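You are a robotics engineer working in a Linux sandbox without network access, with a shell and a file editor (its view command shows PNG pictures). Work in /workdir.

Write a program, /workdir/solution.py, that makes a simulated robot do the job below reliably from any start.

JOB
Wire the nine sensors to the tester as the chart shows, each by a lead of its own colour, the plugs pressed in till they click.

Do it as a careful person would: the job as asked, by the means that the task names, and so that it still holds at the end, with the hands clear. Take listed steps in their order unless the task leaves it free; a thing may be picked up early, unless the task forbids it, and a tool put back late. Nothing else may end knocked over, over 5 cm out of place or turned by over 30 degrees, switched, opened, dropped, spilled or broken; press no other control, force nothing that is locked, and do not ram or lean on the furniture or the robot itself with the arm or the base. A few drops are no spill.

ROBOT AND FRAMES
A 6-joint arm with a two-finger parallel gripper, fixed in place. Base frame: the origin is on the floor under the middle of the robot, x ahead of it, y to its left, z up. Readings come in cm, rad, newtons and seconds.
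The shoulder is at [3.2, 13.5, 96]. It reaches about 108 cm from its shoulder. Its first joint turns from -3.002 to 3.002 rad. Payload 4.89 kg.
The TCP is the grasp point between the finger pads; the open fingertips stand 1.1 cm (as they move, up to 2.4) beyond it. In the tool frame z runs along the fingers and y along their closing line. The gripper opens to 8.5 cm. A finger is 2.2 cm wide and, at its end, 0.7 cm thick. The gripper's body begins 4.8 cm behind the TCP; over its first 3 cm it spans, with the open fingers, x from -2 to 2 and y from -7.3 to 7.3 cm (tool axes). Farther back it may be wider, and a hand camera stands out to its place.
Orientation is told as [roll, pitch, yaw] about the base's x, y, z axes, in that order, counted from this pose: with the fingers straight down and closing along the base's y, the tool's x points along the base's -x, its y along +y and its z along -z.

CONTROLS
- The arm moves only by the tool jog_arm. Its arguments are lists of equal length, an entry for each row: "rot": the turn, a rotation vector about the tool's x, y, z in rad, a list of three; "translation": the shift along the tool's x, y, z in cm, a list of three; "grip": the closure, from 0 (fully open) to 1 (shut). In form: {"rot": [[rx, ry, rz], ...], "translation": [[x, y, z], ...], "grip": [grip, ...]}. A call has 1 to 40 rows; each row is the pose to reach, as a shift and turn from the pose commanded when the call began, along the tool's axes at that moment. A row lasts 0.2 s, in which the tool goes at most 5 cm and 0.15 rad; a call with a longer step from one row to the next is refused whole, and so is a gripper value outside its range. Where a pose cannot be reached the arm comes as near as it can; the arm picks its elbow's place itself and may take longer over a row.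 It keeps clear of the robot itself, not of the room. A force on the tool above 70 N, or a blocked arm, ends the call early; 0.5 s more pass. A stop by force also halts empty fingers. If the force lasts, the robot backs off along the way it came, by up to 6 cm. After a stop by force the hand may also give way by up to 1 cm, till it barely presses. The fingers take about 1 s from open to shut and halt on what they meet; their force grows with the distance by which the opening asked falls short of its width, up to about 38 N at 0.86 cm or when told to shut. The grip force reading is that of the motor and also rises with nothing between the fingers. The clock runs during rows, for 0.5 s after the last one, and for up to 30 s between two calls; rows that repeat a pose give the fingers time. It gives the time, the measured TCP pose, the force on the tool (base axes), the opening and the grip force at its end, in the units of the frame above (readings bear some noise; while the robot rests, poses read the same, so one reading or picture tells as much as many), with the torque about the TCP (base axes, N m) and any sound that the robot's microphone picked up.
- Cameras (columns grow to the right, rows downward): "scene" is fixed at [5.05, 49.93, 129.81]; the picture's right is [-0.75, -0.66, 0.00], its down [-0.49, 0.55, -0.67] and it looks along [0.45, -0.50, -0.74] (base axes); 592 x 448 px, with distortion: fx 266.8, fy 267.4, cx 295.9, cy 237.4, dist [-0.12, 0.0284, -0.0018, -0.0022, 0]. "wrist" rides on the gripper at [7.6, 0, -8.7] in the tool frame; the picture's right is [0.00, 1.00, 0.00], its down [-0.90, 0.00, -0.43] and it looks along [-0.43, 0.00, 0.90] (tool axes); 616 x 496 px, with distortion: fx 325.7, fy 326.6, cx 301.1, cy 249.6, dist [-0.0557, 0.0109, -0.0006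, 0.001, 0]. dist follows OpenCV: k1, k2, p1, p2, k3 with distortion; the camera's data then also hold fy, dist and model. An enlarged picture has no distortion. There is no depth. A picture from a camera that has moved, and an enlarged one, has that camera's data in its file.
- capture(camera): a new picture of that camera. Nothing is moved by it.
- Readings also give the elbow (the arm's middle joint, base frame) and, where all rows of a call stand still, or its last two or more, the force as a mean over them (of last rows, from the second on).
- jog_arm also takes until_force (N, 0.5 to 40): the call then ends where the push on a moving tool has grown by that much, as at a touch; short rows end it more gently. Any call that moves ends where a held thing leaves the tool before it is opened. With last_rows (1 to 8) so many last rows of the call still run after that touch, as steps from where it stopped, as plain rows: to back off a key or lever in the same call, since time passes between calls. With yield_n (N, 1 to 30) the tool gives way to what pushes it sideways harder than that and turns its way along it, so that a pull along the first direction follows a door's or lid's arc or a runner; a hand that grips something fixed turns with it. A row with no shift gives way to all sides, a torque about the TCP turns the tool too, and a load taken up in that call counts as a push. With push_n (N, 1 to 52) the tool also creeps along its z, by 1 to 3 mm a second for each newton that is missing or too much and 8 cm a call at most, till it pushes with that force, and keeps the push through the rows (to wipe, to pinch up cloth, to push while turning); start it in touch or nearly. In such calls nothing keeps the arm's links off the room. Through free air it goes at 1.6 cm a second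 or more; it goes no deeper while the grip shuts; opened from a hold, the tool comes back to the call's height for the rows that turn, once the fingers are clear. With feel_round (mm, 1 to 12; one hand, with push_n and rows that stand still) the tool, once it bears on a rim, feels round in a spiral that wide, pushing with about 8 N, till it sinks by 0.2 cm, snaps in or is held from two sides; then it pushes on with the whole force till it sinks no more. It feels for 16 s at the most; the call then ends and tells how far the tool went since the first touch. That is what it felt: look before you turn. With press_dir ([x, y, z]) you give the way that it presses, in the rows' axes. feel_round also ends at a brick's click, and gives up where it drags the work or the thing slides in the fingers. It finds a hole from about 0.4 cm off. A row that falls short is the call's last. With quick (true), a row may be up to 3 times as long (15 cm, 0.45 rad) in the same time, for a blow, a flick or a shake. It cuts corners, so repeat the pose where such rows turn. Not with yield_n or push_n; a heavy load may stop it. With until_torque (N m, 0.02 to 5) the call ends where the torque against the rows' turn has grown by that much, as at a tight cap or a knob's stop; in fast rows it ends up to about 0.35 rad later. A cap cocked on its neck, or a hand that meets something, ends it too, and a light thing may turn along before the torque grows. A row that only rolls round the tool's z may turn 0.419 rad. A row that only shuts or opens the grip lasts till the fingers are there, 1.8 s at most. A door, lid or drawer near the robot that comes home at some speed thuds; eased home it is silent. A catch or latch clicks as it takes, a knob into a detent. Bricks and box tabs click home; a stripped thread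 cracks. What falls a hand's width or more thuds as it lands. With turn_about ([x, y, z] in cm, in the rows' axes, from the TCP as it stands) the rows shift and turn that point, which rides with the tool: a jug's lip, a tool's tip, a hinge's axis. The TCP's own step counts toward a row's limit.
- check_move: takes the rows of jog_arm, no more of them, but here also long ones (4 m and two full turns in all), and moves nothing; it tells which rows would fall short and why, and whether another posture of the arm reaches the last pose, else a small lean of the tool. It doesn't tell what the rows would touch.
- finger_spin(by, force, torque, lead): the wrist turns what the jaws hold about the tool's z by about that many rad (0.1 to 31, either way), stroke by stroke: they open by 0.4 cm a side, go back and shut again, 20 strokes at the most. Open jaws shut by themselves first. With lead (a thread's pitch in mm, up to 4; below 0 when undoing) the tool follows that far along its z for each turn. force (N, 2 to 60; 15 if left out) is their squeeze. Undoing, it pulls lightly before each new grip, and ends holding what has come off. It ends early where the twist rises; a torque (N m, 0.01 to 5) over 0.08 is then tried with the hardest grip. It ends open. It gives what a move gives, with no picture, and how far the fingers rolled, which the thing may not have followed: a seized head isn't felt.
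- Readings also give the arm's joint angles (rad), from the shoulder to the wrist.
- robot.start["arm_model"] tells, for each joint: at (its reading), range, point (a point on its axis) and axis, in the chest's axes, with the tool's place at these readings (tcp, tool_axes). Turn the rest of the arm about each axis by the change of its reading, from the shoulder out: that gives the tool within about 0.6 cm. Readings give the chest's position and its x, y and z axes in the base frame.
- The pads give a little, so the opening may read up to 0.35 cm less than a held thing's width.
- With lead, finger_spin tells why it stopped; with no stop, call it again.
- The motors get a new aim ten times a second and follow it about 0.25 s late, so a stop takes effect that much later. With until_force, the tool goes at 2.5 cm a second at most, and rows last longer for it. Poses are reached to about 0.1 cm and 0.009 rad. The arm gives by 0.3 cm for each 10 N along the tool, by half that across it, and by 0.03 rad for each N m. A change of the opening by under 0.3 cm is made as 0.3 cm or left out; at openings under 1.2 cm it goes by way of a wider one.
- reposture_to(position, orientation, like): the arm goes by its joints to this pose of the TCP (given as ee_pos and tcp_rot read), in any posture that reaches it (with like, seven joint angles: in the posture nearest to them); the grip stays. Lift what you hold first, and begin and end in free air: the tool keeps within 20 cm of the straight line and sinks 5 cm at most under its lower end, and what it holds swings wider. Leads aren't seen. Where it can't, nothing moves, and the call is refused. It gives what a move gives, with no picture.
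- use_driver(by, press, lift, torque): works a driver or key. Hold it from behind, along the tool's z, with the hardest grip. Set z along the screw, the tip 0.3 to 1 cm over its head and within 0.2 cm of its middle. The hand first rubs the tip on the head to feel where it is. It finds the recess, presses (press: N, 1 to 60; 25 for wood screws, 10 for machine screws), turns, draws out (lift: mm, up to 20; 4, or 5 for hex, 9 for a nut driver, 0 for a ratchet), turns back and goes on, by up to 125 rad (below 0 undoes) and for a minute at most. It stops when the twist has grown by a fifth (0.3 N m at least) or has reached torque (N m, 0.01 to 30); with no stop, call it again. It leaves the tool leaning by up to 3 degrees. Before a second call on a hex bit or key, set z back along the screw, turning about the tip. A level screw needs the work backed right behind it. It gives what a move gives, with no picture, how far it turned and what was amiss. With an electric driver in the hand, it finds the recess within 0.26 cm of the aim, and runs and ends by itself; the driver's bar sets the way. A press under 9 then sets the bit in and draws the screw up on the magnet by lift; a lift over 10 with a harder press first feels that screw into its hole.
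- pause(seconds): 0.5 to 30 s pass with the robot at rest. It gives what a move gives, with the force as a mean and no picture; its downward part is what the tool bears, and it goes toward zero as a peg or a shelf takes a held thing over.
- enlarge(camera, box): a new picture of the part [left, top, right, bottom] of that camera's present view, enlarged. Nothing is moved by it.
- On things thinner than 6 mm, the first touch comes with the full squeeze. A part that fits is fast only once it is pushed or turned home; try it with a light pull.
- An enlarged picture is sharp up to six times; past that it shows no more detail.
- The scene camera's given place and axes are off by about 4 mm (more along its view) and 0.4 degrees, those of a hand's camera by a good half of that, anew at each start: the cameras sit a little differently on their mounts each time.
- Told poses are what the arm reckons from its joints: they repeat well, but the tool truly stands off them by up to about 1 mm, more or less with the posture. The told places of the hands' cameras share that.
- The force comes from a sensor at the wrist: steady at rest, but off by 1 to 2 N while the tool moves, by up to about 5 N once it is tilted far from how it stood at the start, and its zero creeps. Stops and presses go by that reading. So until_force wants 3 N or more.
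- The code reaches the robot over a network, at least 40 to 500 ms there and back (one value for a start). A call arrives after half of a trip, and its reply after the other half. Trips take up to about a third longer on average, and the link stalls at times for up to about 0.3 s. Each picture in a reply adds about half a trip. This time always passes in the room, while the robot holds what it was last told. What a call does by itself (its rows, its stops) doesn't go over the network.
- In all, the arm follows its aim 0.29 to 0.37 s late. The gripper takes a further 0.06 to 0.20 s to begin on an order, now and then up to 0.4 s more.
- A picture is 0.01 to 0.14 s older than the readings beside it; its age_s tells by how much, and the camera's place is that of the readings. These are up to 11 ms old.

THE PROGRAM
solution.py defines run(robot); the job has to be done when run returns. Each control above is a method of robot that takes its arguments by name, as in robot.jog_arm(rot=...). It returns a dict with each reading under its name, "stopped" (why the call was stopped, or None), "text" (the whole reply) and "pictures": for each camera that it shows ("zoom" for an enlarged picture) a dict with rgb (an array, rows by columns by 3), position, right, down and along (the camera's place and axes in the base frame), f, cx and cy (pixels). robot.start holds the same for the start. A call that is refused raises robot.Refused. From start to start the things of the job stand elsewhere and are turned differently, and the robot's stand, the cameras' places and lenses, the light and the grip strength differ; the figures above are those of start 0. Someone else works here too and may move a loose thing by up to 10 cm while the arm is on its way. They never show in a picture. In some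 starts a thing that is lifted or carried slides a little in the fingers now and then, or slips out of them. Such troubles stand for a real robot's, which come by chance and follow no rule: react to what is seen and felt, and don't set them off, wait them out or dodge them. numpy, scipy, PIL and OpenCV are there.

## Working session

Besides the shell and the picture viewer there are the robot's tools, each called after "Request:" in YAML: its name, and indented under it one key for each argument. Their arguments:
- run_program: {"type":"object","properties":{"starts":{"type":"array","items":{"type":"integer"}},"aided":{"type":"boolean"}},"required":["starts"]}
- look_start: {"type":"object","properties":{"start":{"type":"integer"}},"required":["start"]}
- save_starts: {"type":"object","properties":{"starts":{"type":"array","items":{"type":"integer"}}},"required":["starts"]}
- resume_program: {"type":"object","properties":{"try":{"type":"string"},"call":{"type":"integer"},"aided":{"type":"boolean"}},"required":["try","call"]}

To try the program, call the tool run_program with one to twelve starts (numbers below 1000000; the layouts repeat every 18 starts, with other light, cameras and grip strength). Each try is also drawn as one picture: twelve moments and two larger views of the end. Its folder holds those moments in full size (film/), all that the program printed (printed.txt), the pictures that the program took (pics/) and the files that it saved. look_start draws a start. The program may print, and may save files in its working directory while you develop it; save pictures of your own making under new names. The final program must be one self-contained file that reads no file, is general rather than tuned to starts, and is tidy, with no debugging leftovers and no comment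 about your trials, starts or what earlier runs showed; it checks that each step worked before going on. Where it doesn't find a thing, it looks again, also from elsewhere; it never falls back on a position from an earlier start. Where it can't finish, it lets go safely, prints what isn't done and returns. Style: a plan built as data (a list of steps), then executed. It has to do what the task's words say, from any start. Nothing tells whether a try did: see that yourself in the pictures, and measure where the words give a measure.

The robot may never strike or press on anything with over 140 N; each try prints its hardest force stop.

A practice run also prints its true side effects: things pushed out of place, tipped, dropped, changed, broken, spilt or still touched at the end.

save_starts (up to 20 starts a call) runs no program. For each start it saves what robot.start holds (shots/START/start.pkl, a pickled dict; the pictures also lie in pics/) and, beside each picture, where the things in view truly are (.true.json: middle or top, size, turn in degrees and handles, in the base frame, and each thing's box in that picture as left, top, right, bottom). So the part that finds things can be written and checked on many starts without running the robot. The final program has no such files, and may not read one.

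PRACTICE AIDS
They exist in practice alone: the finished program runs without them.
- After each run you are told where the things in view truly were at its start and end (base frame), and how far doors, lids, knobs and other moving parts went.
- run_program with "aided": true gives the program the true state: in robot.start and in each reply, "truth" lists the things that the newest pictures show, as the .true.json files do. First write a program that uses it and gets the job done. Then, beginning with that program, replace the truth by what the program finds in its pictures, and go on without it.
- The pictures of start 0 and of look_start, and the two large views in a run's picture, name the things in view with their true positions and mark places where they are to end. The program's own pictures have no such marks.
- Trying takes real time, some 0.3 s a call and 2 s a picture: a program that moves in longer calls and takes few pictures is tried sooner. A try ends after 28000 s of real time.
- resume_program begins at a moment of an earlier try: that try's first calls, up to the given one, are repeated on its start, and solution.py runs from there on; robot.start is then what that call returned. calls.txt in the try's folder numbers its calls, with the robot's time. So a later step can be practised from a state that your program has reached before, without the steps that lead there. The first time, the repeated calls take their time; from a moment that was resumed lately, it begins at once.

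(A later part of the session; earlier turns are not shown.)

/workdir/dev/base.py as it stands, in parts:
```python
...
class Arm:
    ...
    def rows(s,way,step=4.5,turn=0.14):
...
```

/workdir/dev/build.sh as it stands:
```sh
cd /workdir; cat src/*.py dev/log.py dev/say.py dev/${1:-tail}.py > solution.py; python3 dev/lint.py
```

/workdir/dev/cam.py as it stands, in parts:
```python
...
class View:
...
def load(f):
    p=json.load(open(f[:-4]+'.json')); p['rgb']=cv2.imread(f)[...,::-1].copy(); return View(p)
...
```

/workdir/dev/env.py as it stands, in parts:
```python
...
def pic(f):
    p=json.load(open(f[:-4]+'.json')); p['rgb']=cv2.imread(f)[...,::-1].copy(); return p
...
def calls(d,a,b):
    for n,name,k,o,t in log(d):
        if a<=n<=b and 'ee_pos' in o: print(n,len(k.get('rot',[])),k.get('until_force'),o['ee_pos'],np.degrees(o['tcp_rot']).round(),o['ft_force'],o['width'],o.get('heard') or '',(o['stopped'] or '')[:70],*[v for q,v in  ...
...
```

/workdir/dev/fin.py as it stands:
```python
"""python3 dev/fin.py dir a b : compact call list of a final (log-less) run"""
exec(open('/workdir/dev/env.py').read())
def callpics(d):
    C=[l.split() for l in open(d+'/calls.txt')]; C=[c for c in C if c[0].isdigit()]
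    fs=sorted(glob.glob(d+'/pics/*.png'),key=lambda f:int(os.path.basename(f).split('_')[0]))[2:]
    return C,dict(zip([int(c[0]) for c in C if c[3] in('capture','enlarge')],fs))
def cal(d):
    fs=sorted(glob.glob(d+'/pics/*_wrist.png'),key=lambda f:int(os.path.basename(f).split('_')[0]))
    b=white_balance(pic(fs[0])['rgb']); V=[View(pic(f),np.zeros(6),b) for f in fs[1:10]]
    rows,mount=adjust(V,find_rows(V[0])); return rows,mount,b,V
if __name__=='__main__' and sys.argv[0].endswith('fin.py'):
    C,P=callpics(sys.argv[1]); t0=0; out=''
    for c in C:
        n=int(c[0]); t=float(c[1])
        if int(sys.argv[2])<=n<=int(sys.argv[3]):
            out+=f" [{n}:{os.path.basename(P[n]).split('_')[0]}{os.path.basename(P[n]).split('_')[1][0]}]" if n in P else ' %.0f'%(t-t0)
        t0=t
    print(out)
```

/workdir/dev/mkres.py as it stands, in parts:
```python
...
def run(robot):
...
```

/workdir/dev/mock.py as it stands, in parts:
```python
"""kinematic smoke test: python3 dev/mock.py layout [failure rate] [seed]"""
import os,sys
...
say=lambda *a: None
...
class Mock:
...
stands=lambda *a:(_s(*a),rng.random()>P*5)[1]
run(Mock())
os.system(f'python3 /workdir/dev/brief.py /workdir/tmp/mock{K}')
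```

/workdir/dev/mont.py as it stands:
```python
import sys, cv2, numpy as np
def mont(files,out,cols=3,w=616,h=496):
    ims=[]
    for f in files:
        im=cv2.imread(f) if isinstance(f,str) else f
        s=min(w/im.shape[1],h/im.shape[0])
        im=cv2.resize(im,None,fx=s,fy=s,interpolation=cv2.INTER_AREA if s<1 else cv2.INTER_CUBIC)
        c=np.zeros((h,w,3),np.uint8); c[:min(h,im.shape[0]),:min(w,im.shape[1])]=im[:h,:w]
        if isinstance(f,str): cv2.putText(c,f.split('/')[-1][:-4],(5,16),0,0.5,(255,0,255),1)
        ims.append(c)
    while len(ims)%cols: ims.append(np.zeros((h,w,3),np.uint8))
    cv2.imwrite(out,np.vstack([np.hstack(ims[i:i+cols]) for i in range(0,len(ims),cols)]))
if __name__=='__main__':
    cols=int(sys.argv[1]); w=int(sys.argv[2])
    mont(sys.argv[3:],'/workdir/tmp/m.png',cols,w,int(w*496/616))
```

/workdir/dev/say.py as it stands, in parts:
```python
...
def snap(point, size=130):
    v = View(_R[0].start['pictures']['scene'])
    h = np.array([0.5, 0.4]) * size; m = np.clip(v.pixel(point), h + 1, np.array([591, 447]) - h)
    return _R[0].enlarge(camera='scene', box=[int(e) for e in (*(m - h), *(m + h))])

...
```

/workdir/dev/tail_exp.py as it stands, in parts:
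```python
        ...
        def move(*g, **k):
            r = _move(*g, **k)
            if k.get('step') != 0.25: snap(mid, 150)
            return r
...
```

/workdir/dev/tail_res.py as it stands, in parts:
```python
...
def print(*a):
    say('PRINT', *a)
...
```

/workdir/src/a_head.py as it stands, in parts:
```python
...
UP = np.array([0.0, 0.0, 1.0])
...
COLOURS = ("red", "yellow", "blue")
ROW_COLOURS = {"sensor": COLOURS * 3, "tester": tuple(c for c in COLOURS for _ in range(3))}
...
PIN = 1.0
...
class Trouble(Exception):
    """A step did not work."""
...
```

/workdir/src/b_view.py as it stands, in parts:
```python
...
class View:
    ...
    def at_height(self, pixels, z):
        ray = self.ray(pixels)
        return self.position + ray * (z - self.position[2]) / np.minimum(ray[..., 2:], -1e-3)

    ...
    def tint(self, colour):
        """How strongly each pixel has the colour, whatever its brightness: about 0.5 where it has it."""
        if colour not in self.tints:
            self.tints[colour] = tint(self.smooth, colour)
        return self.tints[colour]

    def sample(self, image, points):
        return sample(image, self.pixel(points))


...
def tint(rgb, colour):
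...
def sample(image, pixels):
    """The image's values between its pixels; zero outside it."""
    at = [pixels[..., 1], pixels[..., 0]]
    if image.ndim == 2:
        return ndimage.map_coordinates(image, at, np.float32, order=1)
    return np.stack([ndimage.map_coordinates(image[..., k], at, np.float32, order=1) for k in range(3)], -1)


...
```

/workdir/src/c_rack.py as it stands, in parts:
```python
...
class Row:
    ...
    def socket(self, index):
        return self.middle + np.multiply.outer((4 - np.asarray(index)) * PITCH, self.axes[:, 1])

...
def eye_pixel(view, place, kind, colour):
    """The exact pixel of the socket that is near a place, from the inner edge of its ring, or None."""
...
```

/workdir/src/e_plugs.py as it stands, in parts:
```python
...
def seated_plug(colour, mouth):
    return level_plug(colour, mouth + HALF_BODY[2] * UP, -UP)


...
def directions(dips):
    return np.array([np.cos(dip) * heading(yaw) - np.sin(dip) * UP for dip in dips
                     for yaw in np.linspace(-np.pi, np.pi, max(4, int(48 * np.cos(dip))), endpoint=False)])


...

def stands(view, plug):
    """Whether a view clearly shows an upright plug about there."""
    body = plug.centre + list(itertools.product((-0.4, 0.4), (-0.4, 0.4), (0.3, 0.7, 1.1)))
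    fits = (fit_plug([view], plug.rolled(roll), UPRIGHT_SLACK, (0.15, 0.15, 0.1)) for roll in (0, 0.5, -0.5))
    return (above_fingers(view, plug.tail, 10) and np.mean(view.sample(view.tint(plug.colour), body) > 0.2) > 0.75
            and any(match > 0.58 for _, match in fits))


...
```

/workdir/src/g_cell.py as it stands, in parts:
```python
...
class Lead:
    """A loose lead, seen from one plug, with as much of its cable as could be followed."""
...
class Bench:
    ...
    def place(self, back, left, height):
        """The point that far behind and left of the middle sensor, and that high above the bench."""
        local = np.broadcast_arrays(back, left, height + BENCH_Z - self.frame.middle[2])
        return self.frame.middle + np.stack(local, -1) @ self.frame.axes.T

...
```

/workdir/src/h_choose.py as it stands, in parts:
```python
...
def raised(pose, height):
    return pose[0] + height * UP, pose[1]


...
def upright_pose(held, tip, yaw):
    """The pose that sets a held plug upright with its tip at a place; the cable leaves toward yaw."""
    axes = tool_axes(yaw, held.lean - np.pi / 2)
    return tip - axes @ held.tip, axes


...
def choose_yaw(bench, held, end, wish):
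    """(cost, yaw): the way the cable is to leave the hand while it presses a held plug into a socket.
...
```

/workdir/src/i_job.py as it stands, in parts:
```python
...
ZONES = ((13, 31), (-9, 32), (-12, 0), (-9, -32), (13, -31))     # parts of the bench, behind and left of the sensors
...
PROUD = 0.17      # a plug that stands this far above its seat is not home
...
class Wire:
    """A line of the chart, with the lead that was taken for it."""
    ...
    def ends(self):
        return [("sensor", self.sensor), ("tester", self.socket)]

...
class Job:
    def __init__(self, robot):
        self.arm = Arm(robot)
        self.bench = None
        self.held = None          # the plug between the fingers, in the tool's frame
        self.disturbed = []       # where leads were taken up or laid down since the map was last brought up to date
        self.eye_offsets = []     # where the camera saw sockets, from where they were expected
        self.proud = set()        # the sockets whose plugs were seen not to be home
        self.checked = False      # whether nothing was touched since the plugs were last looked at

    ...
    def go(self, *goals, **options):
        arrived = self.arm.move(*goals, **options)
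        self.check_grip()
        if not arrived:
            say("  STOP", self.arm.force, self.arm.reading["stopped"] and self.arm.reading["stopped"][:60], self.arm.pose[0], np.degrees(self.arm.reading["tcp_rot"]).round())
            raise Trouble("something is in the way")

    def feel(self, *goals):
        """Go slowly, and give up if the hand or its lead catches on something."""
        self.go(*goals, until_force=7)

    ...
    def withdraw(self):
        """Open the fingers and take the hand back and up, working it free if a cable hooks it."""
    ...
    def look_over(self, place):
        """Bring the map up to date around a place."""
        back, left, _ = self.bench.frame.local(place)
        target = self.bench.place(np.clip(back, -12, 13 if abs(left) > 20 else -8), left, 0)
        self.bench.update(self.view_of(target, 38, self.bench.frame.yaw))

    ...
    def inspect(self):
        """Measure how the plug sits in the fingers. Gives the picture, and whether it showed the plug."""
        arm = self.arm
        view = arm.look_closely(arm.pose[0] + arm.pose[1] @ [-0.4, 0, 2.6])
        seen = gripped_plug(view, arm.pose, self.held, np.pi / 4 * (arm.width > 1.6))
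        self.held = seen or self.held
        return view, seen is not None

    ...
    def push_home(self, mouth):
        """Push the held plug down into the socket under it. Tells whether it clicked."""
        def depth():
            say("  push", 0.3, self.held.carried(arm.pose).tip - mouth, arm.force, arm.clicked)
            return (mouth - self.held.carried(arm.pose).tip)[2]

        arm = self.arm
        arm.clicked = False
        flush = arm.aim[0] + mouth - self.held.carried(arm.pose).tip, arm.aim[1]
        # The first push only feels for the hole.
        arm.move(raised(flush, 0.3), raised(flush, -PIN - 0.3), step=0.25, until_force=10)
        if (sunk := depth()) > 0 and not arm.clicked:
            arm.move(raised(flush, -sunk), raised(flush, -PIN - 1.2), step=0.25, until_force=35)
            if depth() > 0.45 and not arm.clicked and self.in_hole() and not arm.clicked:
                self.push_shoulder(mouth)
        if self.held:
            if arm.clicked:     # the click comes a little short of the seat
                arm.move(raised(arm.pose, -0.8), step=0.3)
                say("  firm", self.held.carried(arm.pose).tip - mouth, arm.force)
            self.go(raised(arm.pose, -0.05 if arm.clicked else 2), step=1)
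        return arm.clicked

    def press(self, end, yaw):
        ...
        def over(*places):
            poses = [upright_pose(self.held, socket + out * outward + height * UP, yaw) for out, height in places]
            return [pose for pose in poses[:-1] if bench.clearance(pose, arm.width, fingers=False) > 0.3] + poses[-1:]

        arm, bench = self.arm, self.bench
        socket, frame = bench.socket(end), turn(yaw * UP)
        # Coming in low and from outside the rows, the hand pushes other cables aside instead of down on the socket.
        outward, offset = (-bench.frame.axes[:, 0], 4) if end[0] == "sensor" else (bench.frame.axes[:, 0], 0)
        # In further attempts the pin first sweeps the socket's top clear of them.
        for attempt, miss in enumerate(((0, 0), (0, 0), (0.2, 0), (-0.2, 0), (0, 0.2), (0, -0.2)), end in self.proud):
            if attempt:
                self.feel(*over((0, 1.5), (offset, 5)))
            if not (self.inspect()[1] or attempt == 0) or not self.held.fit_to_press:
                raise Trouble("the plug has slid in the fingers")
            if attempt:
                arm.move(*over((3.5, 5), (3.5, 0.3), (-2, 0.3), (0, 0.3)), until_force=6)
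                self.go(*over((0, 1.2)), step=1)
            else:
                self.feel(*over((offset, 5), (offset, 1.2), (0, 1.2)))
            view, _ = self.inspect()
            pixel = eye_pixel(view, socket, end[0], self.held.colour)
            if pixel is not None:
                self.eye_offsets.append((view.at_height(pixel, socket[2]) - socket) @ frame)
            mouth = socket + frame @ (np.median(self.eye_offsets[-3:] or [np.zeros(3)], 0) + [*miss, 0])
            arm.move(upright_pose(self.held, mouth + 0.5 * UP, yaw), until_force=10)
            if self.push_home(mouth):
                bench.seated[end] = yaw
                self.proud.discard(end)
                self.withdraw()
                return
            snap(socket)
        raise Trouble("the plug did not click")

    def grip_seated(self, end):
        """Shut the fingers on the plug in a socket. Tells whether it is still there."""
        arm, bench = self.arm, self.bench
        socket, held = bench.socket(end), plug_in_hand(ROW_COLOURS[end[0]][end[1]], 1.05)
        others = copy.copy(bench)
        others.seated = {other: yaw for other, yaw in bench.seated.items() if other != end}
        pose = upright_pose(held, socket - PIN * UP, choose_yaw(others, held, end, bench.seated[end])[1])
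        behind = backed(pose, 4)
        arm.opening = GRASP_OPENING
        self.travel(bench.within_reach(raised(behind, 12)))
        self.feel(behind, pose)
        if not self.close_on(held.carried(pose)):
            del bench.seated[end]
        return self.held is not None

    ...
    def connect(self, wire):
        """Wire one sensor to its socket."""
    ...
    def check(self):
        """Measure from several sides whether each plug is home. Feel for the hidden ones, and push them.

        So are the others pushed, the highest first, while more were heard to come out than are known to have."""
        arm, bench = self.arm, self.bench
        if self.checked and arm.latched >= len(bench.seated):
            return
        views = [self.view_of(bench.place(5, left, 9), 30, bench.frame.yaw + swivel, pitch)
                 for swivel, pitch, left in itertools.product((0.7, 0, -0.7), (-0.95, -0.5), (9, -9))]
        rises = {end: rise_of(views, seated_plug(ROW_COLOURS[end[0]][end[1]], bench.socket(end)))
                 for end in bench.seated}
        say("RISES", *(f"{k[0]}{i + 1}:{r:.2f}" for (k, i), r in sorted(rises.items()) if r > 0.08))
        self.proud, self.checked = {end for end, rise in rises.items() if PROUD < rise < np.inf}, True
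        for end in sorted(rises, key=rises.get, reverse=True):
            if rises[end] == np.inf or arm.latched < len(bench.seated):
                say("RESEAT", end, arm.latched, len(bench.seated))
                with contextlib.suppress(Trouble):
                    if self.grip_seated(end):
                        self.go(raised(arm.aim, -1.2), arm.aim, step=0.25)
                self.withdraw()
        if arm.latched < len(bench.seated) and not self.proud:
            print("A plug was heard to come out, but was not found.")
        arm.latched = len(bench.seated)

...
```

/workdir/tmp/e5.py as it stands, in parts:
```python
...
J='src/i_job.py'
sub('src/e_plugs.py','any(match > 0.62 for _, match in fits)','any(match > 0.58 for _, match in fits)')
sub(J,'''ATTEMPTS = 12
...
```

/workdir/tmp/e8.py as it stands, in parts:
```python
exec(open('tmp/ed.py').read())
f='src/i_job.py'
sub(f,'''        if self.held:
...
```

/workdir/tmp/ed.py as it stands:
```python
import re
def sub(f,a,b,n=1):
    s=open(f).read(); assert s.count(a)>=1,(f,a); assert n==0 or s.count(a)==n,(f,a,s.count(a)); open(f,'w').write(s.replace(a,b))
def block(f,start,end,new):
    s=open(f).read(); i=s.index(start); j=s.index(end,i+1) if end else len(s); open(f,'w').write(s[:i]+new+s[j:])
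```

View /workdir/tmp/m.png

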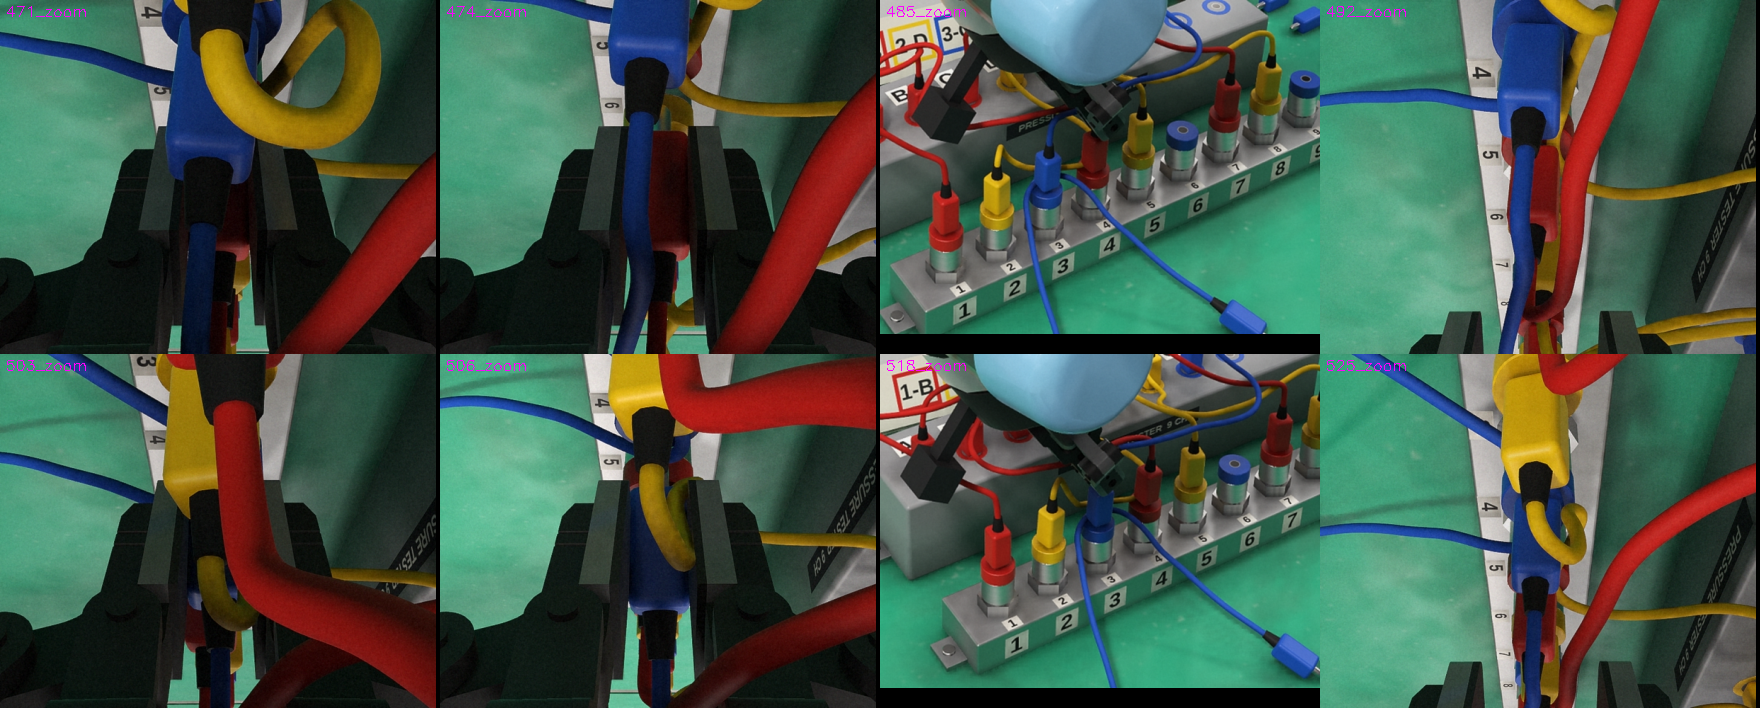

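```bash
cd /workdir; cat tmp/s3.py; for d in runs/02[1-4]_*; do echo -n "$(basename $d):$(grep -c HOLE $d/say.txt)/$(grep -c 'SHOULDER.*True' $d/say.txt) "; done; echo; python3 dev/fin.py keep/025_start119 20 415 | fold -w 220
```

```text
exec(open('dev/env.py').read())
import re
ODD={('016_start10',185),('016_start17',161),('016_start9',103),('018_start1',136),('018_start16',203),('018_start16',261),('018_start2',60),('018_start7',331),('018_start9',116),('019_start2',62),('020_start0',602),('020_start0',656),('021_start5',111),('021_start7',60),('022_start22',268),('022_start30',494),('022_start33',369)}
for d in sorted(glob.glob('runs/02[0-2]_start*'))+['runs/018_start16','runs/018_start9','runs/016_start10','runs/016_start9']:
    out=d[5:]
    for l in open(d+'/say.txt'):
        w=l.split()
        if len(w)>4 and w[3]=='push' and '] True' in l:
            z=float(re.findall(r'\[([-\d\.e ]+)\]',l)[0].split()[2])
            out+=(' <%d>' if (d[5:],int(w[0])) in ODD else ' %d')%round(100*(z+1))
    print(out)
021_start0:0/0 021_start13:0/0 021_start5:0/0 021_start7:0/0 022_start20:2/0 022_start22:0/0 022_start24:1/0 022_start26:1/1 022_start27:1/0 022_start30:0/0 022_start33:1/0 022_start34:0/0 023_start34:0/0 023_start37:0/0 023_start39:0/0 023_start46:0/0 023_start47:0/0 023_start50:0/0 023_start52:0/0 023_start53:0/0 024_start24:0/0 024_start30:0/0 024_start33:0/0 024_start34:0/0 
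 3 [21:025z] 2 2 2 [25:030z] 8 5 3 5 [30:038z] 6 [32:041z] 1 2 2 1 1 2 6 6 [41:053w] 3 [43:055w] 2 [45:057w] 5 3 [48:061z] 2 2 2 [52:066z] 5 4 9 [56:072z] 6 [58:074z] 1 2 2 1 1 2 6 4 [67:085w] 2 [69:087w] 5 3 [72:091z] 2
 1 2 [76:095z] 8 5 3 5 [81:102z] 6 [83:104z] 1 2 2 1 1 2 6 4 [92:115w] 3 [94:117w] 4 [96:119w] 4 3 [99:123z] 2 2 2 [103:127z] 6 10 [106:131z] 6 [108:133z] 1 2 2 1 1 2 6 4 [117:143w] 2 [119:145w] 4 3 [122:149z] 2 1 2 [126
:153z] 8 5 3 5 [131:159z] 6 [133:162z] 1 2 3 1 1 2 6 4 [142:172w] 3 [144:174w] 4 [146:176w] 5 3 [149:179z] 2 2 2 [153:184z] 5 4 9 [157:188z] 6 [159:191z] 3 2 3 1 1 2 6 2 [168:200w] 2 [170:203w] 5 3 [173:206z] 2 2 2 [177:
210z] 8 7 3 5 [182:216z] 6 [184:218z] 3 2 1 1 2 6 5 [192:227w] 3 [194:229w] 4 [196:231w] 3 3 [199:234z] 1 [201:236z] 2 2 2 [205:241z] 5 4 10 [209:245z] 6 [211:248z] 1 2 2 1 1 2 6 4 [220:257w] 3 [222:259w] 4 3 [225:263z] 
2 1 2 [229:267z] 19 3 5 5 2 2 1 1 [238:277z] 2 2 2 1 [243:282z] 2 2 1 [247:286z] 2 2 6 1 2 6 4 [255:295w] 3 [257:297w] 6 3 [260:300z] 2 2 2 [264:304z] 8 5 3 5 [269:310z] 6 [271:312z] 1 2 2 1 2 3 6 4 [280:322w] 4 [282:324
w] 4 [284:326w] 5 3 [287:329z] 2 2 2 [291:333z] 5 4 8 [295:338z] 6 [297:340z] 1 3 2 1 1 2 1 6 3 [307:350w] 2 [309:352w] 6 3 [312:356z] 2 1 2 [316:360z] 8 7 8 5 [321:365z] 6 [323:367z] 1 2 2 1 1 2 6 4 [332:377w] 3 [334:37
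9w] 4 [336:381w] 3 3 [339:384z] 2 2 2 [343:388z] 2 2 1 2 1 [349:395z] 2 5 4 9 [354:400z] 6 [356:402z] 3 2 3 1 1 2 6 3 [365:412w] 4 [367:414w] 7 3 [370:417z] 2 1 2 [374:421z] 8 10 3 5 [379:426z] 6 [381:429z] 1 2 2 1 1 2 6
 6 [390:438w] 3 [392:440w] 2 [394:442w] 5 3 [397:445z] 2 2 2 [401:449z] 5 4 9 [405:454z] 6 [407:456z] 1 2 2 1 1 2 6 4
```

```bash
cd /workdir/keep/025_start119/pics && python3 ../../../dev/mont.py 4 440 162*png 191*png 218*png 248*png 312*png 340*png 367*png 429*png
```

```text
(no output)
```

View /workdir/tmp/m.png

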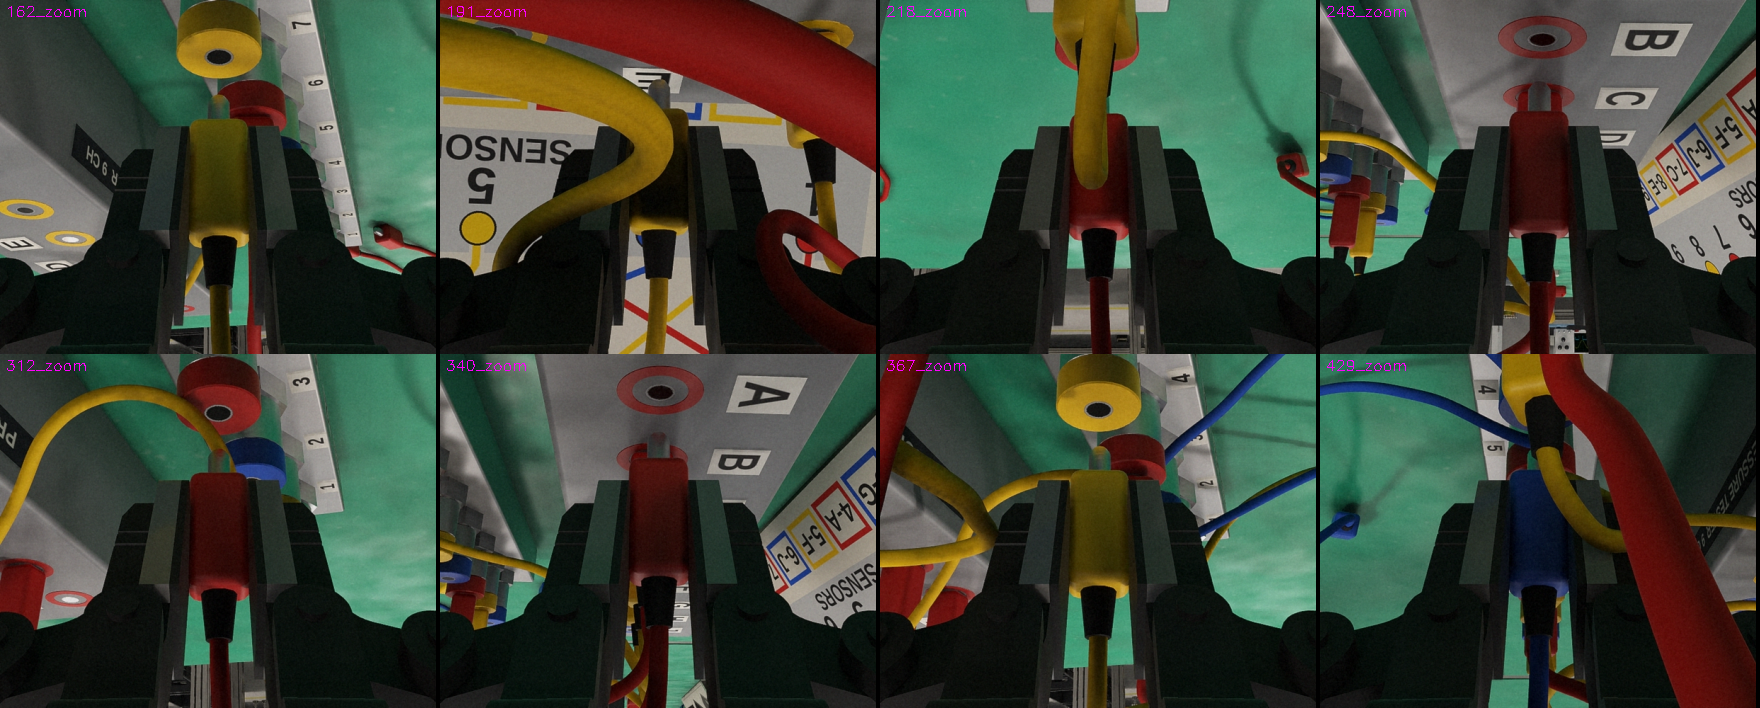

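```bash
cd /workdir; grep -n "def eye_pixel" -A28 src/c_rack.py; cat > tmp/k1.py <<'EOF'
exec(open('dev/fin.py').read())
hits=[];N=0;seen=0
for d in sorted(glob.glob('keep/02[45]_start*')+glob.glob('runs/02[23]_start*')):
    Z=sorted(glob.glob(d+'/pics/*zoom.png'))
    if len(Z)<30: continue
    try: rows,mount,b,V=cal(d)
    except Exception as e: print(d,e); continue
    for f in Z:
        p=json.load(open(f[:-4]+'.json')); pos=np.array(p['position'])
        for kind,row in rows.items():
            for i in range(9):
                s=row.socket(i); r=s-pos; A=np.array([p[k] for k in('right','down','along')]); c=A@r
                if 14<np.linalg.norm(r)<17.5 and abs(c[0])<0.45 and abs(c[1]/c[2]+0.2)<0.07 and 7<-r[2]<13:
                    v=View(pic(f),mount,b); col=ROW_COLOURS[kind][i]
                    e=eye_pixel(v,s,kind,col) is not None
                    foot=s+0.2*UP+np.vstack([q*directions([0]) for q in (0.5,0.8)])
                    fr=max((v.sample(v.tint(o),foot)>0.25).mean() for o in COLOURS if o!=col)
                    N+=1; seen+=e
                    if e and fr>0: hits.append(f); print(f,kind,i,round(fr,2))
print(N,seen); mont(hits[:16],'tmp/m.png',4,440,354)
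EOF
python3 tmp/k1.py
```

```text
67:def eye_pixel(view, place, kind, colour):
68-    """The exact pixel of the socket that is near a place, from the inner edge of its ring, or None."""
69-    angles = np.linspace(0, 2 * np.pi, 32, endpoint=False)
70-    spokes = np.stack([np.cos(angles), np.sin(angles), 0 * angles], 1)
71-    if not view.shows(place + 1.3 * spokes).all():
72-        return None
73-    image, radius = view.tint(colour), EYE_RADIUS[kind]
74-    steps = np.arange(-1.0, 1.01, 0.1)
75-    tries = place + np.array([[x, y, 0] for x in steps for y in steps])
76-    ring = view.sample(image, tries[:, None] + (radius + 0.22) * spokes[::2])
77-    inside = view.sample(image, tries[:, None] + (radius - 0.22) * spokes[::2])
78-    place = tries[np.argmax(np.quantile(ring, 0.15, axis=1) - inside.mean(1))]
79-    radii = np.arange(radius - 0.3, radius + 0.3, 0.01)
80-    for _ in range(3):
81-        profile = view.sample(image, place + spokes[:, None] * radii[:, None])
82-        low, high = np.median(profile[:, :10]), np.median(profile.max(1))
83-        edge = radii[np.argmax(profile > (low + high) / 2, 1)]
84-        place = place + 2 * (edge[:, None] * spokes).mean(0)
85-    if high - low < 0.1 or edge.std() > 0.05 or abs(edge.mean() - radius) > 0.18:
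86-        return None
87-    return view.pixel(place)
88-
89-
90-def socket_sightings(view, rows):
91-    """(kind, index, pixel) of every socket that the view shows clearly."""
92-    found = [(kind, index, eye_pixel(view, row.socket(index), kind, colour))
93-             for kind, row in rows.items() for index, colour in enumerate(ROW_COLOURS[kind])]
94-    return [sighting for sighting in found if sighting[2] is not None]
95-
0 0Traceback (most recent call last):
  File "/workdir/tmp/k1.py", line 20, in <module>
    print(N,seen); mont(hits[:16],'tmp/m.png',4,440,354)
                   ~~~~^^^^^^^^^^^^^^^^^^^^^^^^^^^^^^^^^
  File "/workdir/dev/mont.py", line 12, in mont
    cv2.imwrite(out,np.vstack([np.hstack(ims[i:i+cols]) for i in range(0,len(ims),cols)]))
                    ~~~~~~~~~^^^^^^^^^^^^^^^^^^^^^^^^^^^^^^^^^^^^^^^^^^^^^^^^^^^^^^^^^^^^
    return _nx.concatenate(arrs, 0, dtype=dtype, casting=casting)
           ~~~~~~~~~~~~~~~^^^^^^^^^^^^^^^^^^^^^^^^^^^^^^^^^^^^^^^
ValueError: need at least one array to concatenate
```

```bash
cd /workdir; python3 - <<'EOF'
exec(open('dev/fin.py').read())
d='keep/025_start119'; rows,mount,b,V=cal(d)
for f,k,i in (('312','sensor',3),('340','tester',0),('248','tester',1),('162','sensor',7)):
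    p=json.load(open(f'{d}/pics/{f}_zoom.json')); r=rows[k].socket(i)-p['position']; A=np.array([p[k] for k in('right','down','along')]); print(r,np.linalg.norm(r),A@r)
EOF
for d in runs/02[0-4]_*; do echo -n "$(basename $d):$(ls $d/pics 2>/dev/null| wc -l) "; done
```

```text
[ 3.35 12.19 -9.13] 15.593186486918292 [-0.08 -0.46 15.59]
[  0.85 -12.81  -8.45] 15.372764439761346 [-0.04 -1.01 15.34]
[  0.42 -13.29  -7.1 ] 15.076546980760536 [ 0.04 -0.96 15.05]
[ 3.34 12.31 -8.99] 15.60525726096207 [-0.07 -0.53 15.6 ]
020_start0:0 020_start13:0 020_start5:0 020_start7:0 021_start0:0 021_start13:0 021_start5:0 021_start7:0 022_start20:0 022_start22:0 022_start24:0 022_start26:0 022_start27:0 022_start30:0 022_start33:0 022_start34:0 023_start34:34 023_start37:22 023_start39:22 023_start46:22 023_start47:22 023_start50:22 023_start52:22 023_start53:22 024_start24:86 024_start30:86 024_start33:86 024_start34:86 
```

```bash
cd /workdir; sed -i 's|abs(c\[1\]/c\[2\]+0.2)<0.07 and 7<-r\[2\]<13|-1.6<c[1]<0 and 5<-r[2]<13|; s|len(Z)<30|len(Z)<10|' tmp/k1.py; python3 tmp/k1.py
```

```text
keep/025_start111/pics/195_zoom.png tester 3 0.09
keep/025_start111/pics/306_zoom.png tester 7 0.05
keep/025_start119/pics/312_zoom.png sensor 3 0.25
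keep/025_start119/pics/456_zoom.png tester 6 0.04
92 66
```

View /workdir/tmp/m.png

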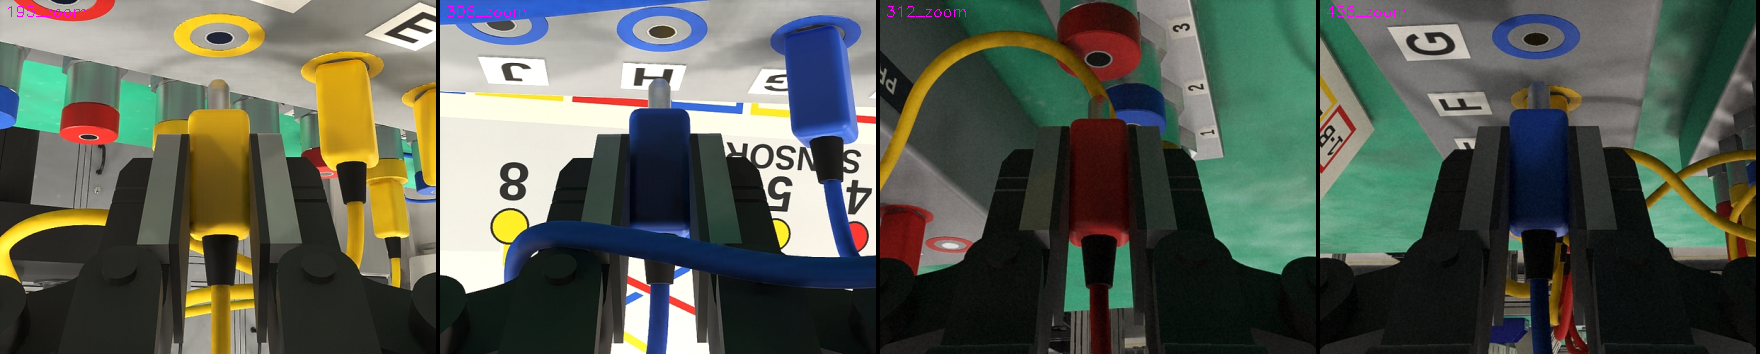

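```bash
cd /workdir && cat > tmp/e9.py <<'EOF'
exec(open('tmp/ed.py').read())
f='src/i_job.py'
sub(f,'arm.move(raised(arm.pose, -0.8), step=0.3)','arm.move(raised(arm.pose, -1.1), step=0.3)')
block(f,'        # In further attempts the pin first sweeps','    def grip_seated','''        # In further attempts the pin first sweeps the socket's top clear of them.
        for attempt, miss in enumerate(((0, 0), (0, 0), (0, 0), (0.2, 0), (-0.2, 0), (0, 0.2), (0, -0.2))):
            for height in (5, 11):
                if attempt:
                    self.feel(*over((0, height - 3.5), (offset, height)))
                if known := self.inspect()[1] or attempt == 0:
                    break
            if not (known and self.held.fit_to_press):
                raise Trouble("the plug has slid in the fingers")
            if attempt or end in self.proud:
                arm.move(*over((3.5, 3), (3.5, 0.3), (-4.5, 0.3), (0, 0.3)), until_force=5)
                self.go(*over((0, 1.2)), step=1)
            else:
                self.feel(*over((offset, 5), (offset, 1.2), (0, 1.2)))
            view, _ = self.inspect()
            pixel = eye_pixel(view, socket, end[0], self.held.colour)
            if pixel is not None:
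                if attempt == 0 and covered(view, socket, self.held.colour):
                    say("  COVERED")
                    continue
                self.eye_offsets.append((view.at_height(pixel, socket[2]) - socket) @ frame)
            mouth = socket + frame @ (np.median(self.eye_offsets[-3:] or [np.zeros(3)], 0) + [*miss, 0])
            arm.move(upright_pose(self.held, mouth + 0.5 * UP, yaw), until_force=10)
            if self.push_home(mouth):
                bench.seated[end] = yaw
                self.proud.pop(end, None)
                self.withdraw()
                return
            snap(socket)
        raise Trouble("the plug did not click")

''')
sub(f,'''        pose = upright_pose(held, socket - PIN * UP, choose_yaw(others, held, end, bench.seated[end])[1])
''','''        tip = socket + (self.proud.get(end, 0.0) - PIN) * UP
        pose = upright_pose(held, tip, choose_yaw(others, held, end, bench.seated[end])[1])
''')
sub(f,'self.proud = set()        # the sockets whose plugs were seen not to be home','self.proud = {}           # for the sockets whose plugs were seen not to be home, by how much')
sub(f,'{end for end, rise in rises.items() if PROUD < rise < np.inf}','{end: rise for end, rise in rises.items() if PROUD < rise < np.inf}')
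sub('src/e_plugs.py','def stands(view','''def covered(view, mouth, colour):
    """Whether a cable of another colour lies where a plug's body is to stand."""
    foot = mouth + 0.2 * UP + np.vstack([radius * directions([0]) for radius in (0.7, 0.9)])
    return any(np.mean(view.sample(view.tint(other), foot) > 0.25) > 0.1 for other in COLOURS if other != colour)


def stands(view''')
sub('dev/mock.py','run(Mock())','rise_of=lambda v,s: rng.choice([0,0.3,np.inf],p=[1-P,P/2,P/2])\nrun(Mock())')
EOF
python3 tmp/e9.py; sed -i 's/for q in (0.5,0.8)/for q in (0.7,0.9)/' tmp/k1.py; python3 tmp/k1.py
cat > tmp/body6.py <<'EOF'
def body(job):
    b=job.bench; arm=job.arm
    S=(0,1,2,3,4,6,7)
    for s in S:
        b.seated[('sensor',s)]=-1.3 if s==2 else 1.3; b.seated[('tester',b.chart.wiring[s])]=1.3
    arm.latched=14
    for z in ZONES[1:4]: job.look_over(b.place(*z,0))
    job.check()
    for s in (3,2):
        w=Wire(s,b.chart.wiring[s]); p=seated_plug(w.colour,b.socket(w.ends[0]))
        w.lead=Lead(p,None,p.tail+np.outer(np.arange(40)*.5,[1,0,0]))
        job.connect(w); snap(b.socket(w.ends[0]),80)
    job.check()
EOF
sh dev/build.sh; timeout 500 python3 dev/mock.py 5 0.05 1 | tail -5 | cut -c1-400; python3 dev/mkres.py keep/025_start119 119 tmp/body6.py && sh dev/build.sh tail_res
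```

```text
keep/024_start30/pics/046_zoom.png sensor 3 0.01
keep/024_start34/pics/045_zoom.png sensor 3 0.01
keep/025_start119/pics/312_zoom.png sensor 3 0.26
92 66
[293] 7-C c1: P60 -1.3 * y-75/-125 M<321>(20 -0 t-20) P50 y-3/4 -1.3 *
[346] 6-J c1: P60 -1.3 * <363>CLEAR -0.03 [ 0. -2. 1.] [-45. -30. -0.] <364>CLEAR -0.06 [ 0. -2. 1.] [-45. -30. -0.] <365>CLEAR -0.06 [ 0. -2. 1.] [-45. -30. -0.] y-90/-125 U M<374>(20 -0 t-20) P45/c2 y116 -1.3 *
[399] 1-B c1: P60 X<405> !<405>is_in_the_way.
[423] 1-B c1: P60 -1.3 * R y-75/-117 M<452>(20 -0 t-20) P50 X<458> !<458>is_in_the_way. M<471>(20 -0 t-20) P50 y-6/3 -1.3 -2.2 H5
[504] 4-A c-1: P60 -1.3 * <521>CLEAR -0.28 [-0. 2. 1.] [135. -30. 0.] <522>CLEAR -0.32 [-0. 2. 1.] [135. -30. 0.] <523>CLEAR -0.32 [-0. 2. 1.] [135. -30. 0.] y90/129 M<532>(20 0 t-20) P50 y-116 -1.3 * <577>RISES <579>PRINT All nine sensors are wired.  end ['579', '0', '12']
```

Request:
resume_program:
  try: "025_start119"
  call: 415
  aided: true

```text
start 119: the program ran to its end; ended at 1251 s after 89 calls; force stops 0; side effects: none; picture: runs/032_start119/film.png
truly, at the start (base frame, cm): red lead middle [65.0, 24.3, 74.4]; red plug middle [65.9, 14.9, 74.7], turned -153.0 degrees; red plug middle [69.5, 16.6, 74.7], turned -71.0 degrees; yellow lead middle [65.7, 32.5, 74.3]; yellow plug middle [66.9, 23.2, 74.7], turned 114.0 degrees; yellow plug middle [70.7, 24.5, 74.7], turned -24.0 degrees; blue lead middle [67.8, -40.8, 74.5]; blue plug middle [64.5, -32.0, 74.7], turned -90.0 degrees; blue plug middle [68.0, -31.3, 74.7], turned -79.0 degrees; red lead middle [74.0, 32.4, 74.3]; red plug middle [76.0, 23.2, 74.7], turned -67.0 degrees; red plug middle [79.6, 24.8, 74.7], turned -31.0 degrees; yellow lead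 middle [75.0, -11.3, 74.3]; yellow plug middle [69.9, -3.8, 74.7], turned -101.0 degrees; yellow plug middle [73.3, -1.7, 74.7], turned 94.0 degrees; blue lead middle [82.3, -41.0, 74.3]
truly, at the end (base frame, cm): red lead middle [86.6, -0.9, 85.6]; red plug middle [80.5, -9.0, 82.0], turned -105.0 degrees; red plug middle [91.0, 7.0, 82.4], turned -93.0 degrees; yellow lead middle [84.8, -5.1, 84.9]; yellow plug middle [80.5, -13.0, 82.0], turned -106.0 degrees; yellow plug middle [91.0, -1.0, 82.4], turned -177.0 degrees; blue lead middle [76.9, 6.9, 76.7]; blue plug middle [68.8, -0.2, 74.9], turned 28.0 degrees; blue plug middle [68.1, 13.1, 74.9], turned -20.0 degrees; red lead middle [85.4, 15.9, 89.7]; red plug middle [80.5, 15.0, 82.1], turned -92.0 degrees; red plug middle [91.0, 11.0, 82.4], turned 91.0 degrees; yellow lead middle [85.2, 5.0, 82.9]; yellow plug middle [80.5, 11.1, 82.1], turned -75.0 degrees; yellow plug middle [91.0, 3.0, 82.4], turned 9.0 degrees; blue lead middle [82.8, -2.0, 85.5]
```

```bash
cd /workdir && cut -c1-150 runs/032_start119/say.txt; cd runs/032_start119/pics; ls *zoom.png | tr '\n' ' '; python3 ../../../dev/mont.py 4 440 *zoom.png
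```

```text
  31  1115    47 RISES s3:0.26 s4:0.28 t5:0.08
  36  1145    86   held (array([-0.69, -0.03,  2.63]), 59.5) 0.95 1.0
  39  1155   128   held (array([-0.69, -0.03,  2.63]), 59.5) 0.93 0.84
  41  1161   148   push 0.3 [ 0.    0.03 -0.62] [-0.4 -1.5  1.1] False
  42  1163   158   push 0.3 [ 0.04 -0.02 -0.91] [-3.3  1.8 26.1] True
  43  1164   162   firm [ 0.04 -0.02 -0.92] [-4.7  2.  23.9]
  53  1193   213   held (array([-0.51,  0.01,  2.3 ]), 59.8) 0.96 0.95
  56  1199   241   held (array([-0.5 ,  0.  ,  2.27]), 59.8) 0.93 0.93
  58  1205   256   push 0.3 [ 0.03  0.02 -0.56] [2.  1.2 0.7] False
  59  1208   264   push 0.3 [ 0.02  0.   -1.  ] [-0.8  4.1 26.1] True
  60  1209   267   firm [ 0.03 -0.   -1.01] [-1.8  2.8 20.8]
  89  1251   328 RISES s4:0.21 t6:0.10
503_zoom.png 506_zoom.png 515_zoom.png 520_zoom.png 524_zoom.png 533_zoom.png 
```

View /workdir/tmp/m.png

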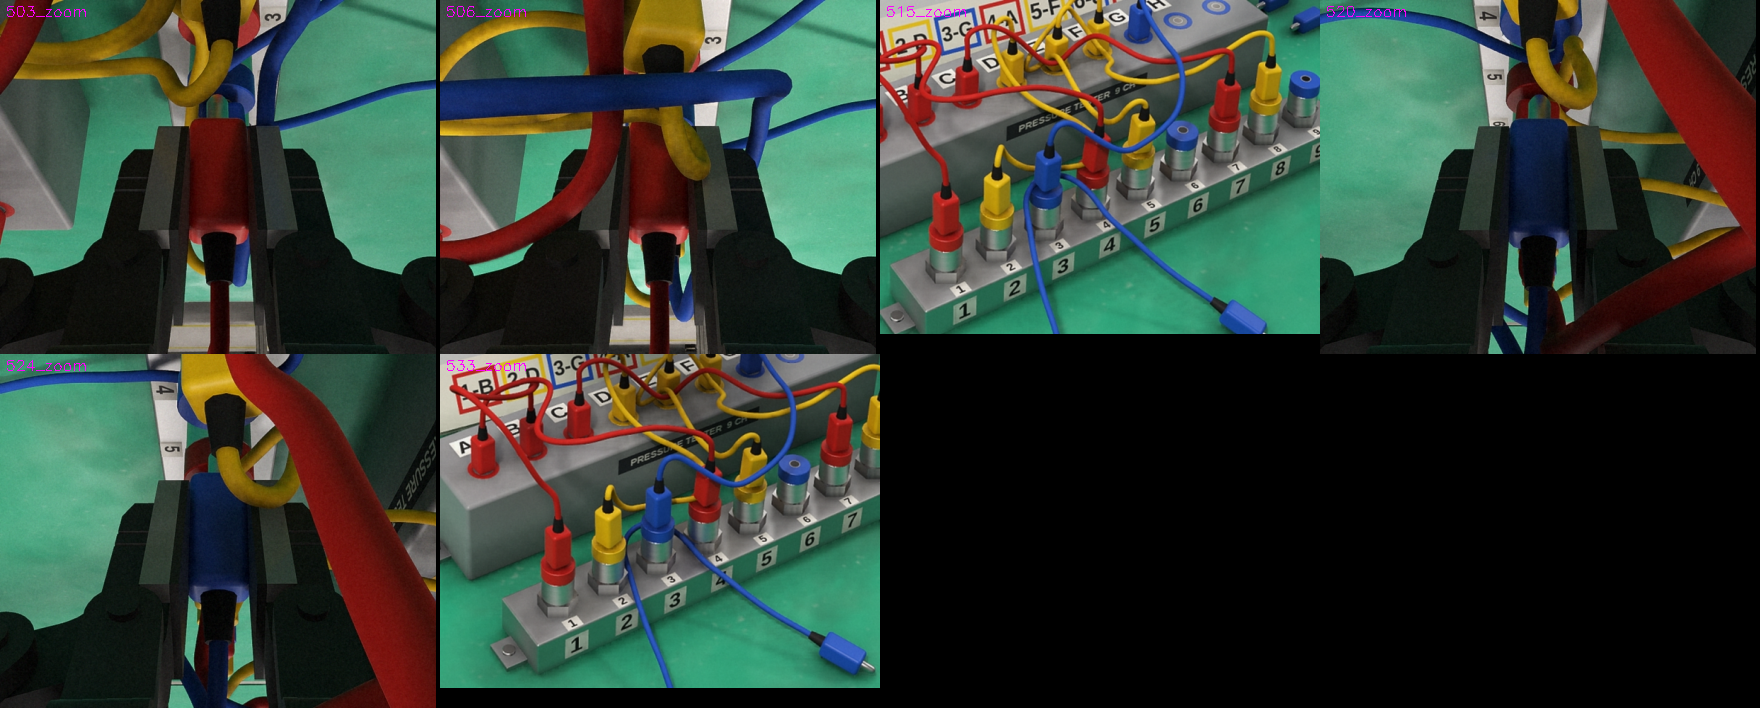

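```bash
cd /workdir; python3 - <<'EOF'
exec(open('/workdir/dev/env.py').read())
calls('runs/032_start119',32,64)
EOF
```

```text
32 18 None [80.45, -0.6, 99.44] [ -0. -30.  90.] [-1.3, -1.9, 0.2] 2.6  
33 4 7 [80.49, 1.2, 84.17] [  0. -30.  89.] [-0.6, -5.0, 5.8] 2.68  
34 1 None [80.45, 1.13, 84.21] [  0. -30.  89.] [-2.8, -6.0, 7.1] 1.44  
35 10 None [80.48, 1.36, 87.0] [  0. -30.  89.] [-1.4, -2.4, -0.6] 1.44 pop 
37 6 5 [80.41, 1.08, 85.16] [  0. -30.  89.] [1.0, -0.5, 0.9] 1.44  
38 1 None [80.46, 1.13, 85.94] [  0. -30.  89.] [0.1, -0.5, -1.1] 1.4  
40 1 10 [80.48, 1.1, 85.38] [  0. -30.  89.] [0.1, -0.9, 1.5] 1.4  
41 8 10 [80.42, 1.0, 84.25] [ -0. -31.  89.] [-0.4, -1.5, 1.1] 1.4  stopped in row 8: the force on the tool changed by as much as was aske
42 8 35 [80.45, 0.95, 83.96] [ -1. -31.  90.] [-3.3, 1.8, 26.1] 1.4 snap 
43 1 None [80.46, 0.91, 83.94] [ -1. -32.  91.] [-4.7, 2.0, 23.9] 1.4  
44 2 None [80.46, 0.93, 83.98] [ -1. -31.  91.] [-0.1, 0.2, 1.6] 1.4  
45 1 None [80.4, 0.84, 83.89] [ -1. -31.  91.] [-1.7, -1.9, 1.0] 2.6  
46 1 6 [80.44, -1.18, 87.34] [ -1. -31.  91.] [-1.7, -2.1, 0.1] 2.6  
47 4 5 [80.43, -1.14, 100.37] [ -1. -31.  91.] [-1.8, -2.3, -0.2] 2.6  
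49 25 None [80.46, 10.62, 99.4] [  0. -30. -90.] [1.9, 1.4, 0.6] 2.6  
50 4 7 [80.45, 8.58, 83.96] [  0. -30. -89.] [2.0, 2.1, 1.1] 2.6  
51 1 None [80.47, 8.49, 83.99] [ -0. -30. -90.] [4.0, 2.2, 1.5] 1.4  
52 10 None [80.43, 8.57, 87.01] [ -0. -30. -89.] [1.6, 1.3, 0.0] 1.4 pop 
54 6 5 [81.38, 8.46, 84.86] [ -0. -30. -89.] [0.9, 0.8, 0.6] 1.4  stopped in row 4: the force on the tool changed by as much as was aske
55 2 None [80.45, 8.59, 86.04] [  0. -30. -90.] [2.2, 1.6, 0.3] 1.4  
57 1 10 [80.47, 8.61, 85.34] [  0. -30. -90.] [1.5, 1.8, 0.5] 1.4  
58 9 10 [80.48, 8.52, 84.13] [  0. -30. -90.] [2.0, 1.2, 0.7] 1.4  stopped in row 9: the force on the tool changed by as much as was aske
59 8 35 [80.46, 8.55, 83.67] [  0. -31. -90.] [-0.8, 4.1, 26.1] 1.4 snap 
60 1 None [80.48, 8.58, 83.65] [  0. -31. -90.] [-1.8, 2.8, 20.8] 1.4  
61 2 None [80.47, 8.58, 83.66] [  0. -31. -90.] [3.3, 4.1, 1.1] 1.4  
62 1 None [80.39, 8.45, 83.7] [ -0. -32. -89.] [0.4, -0.2, 2.7] 2.56  
63 1 6 [80.35, 10.64, 87.04] [ -0. -32. -89.] [1.8, 1.6, 0.4] 2.6  
64 4 5 [80.43, 10.69, 100.09] [  0. -31. -89.] [1.4, 1.6, 0.6] 2.6  
```

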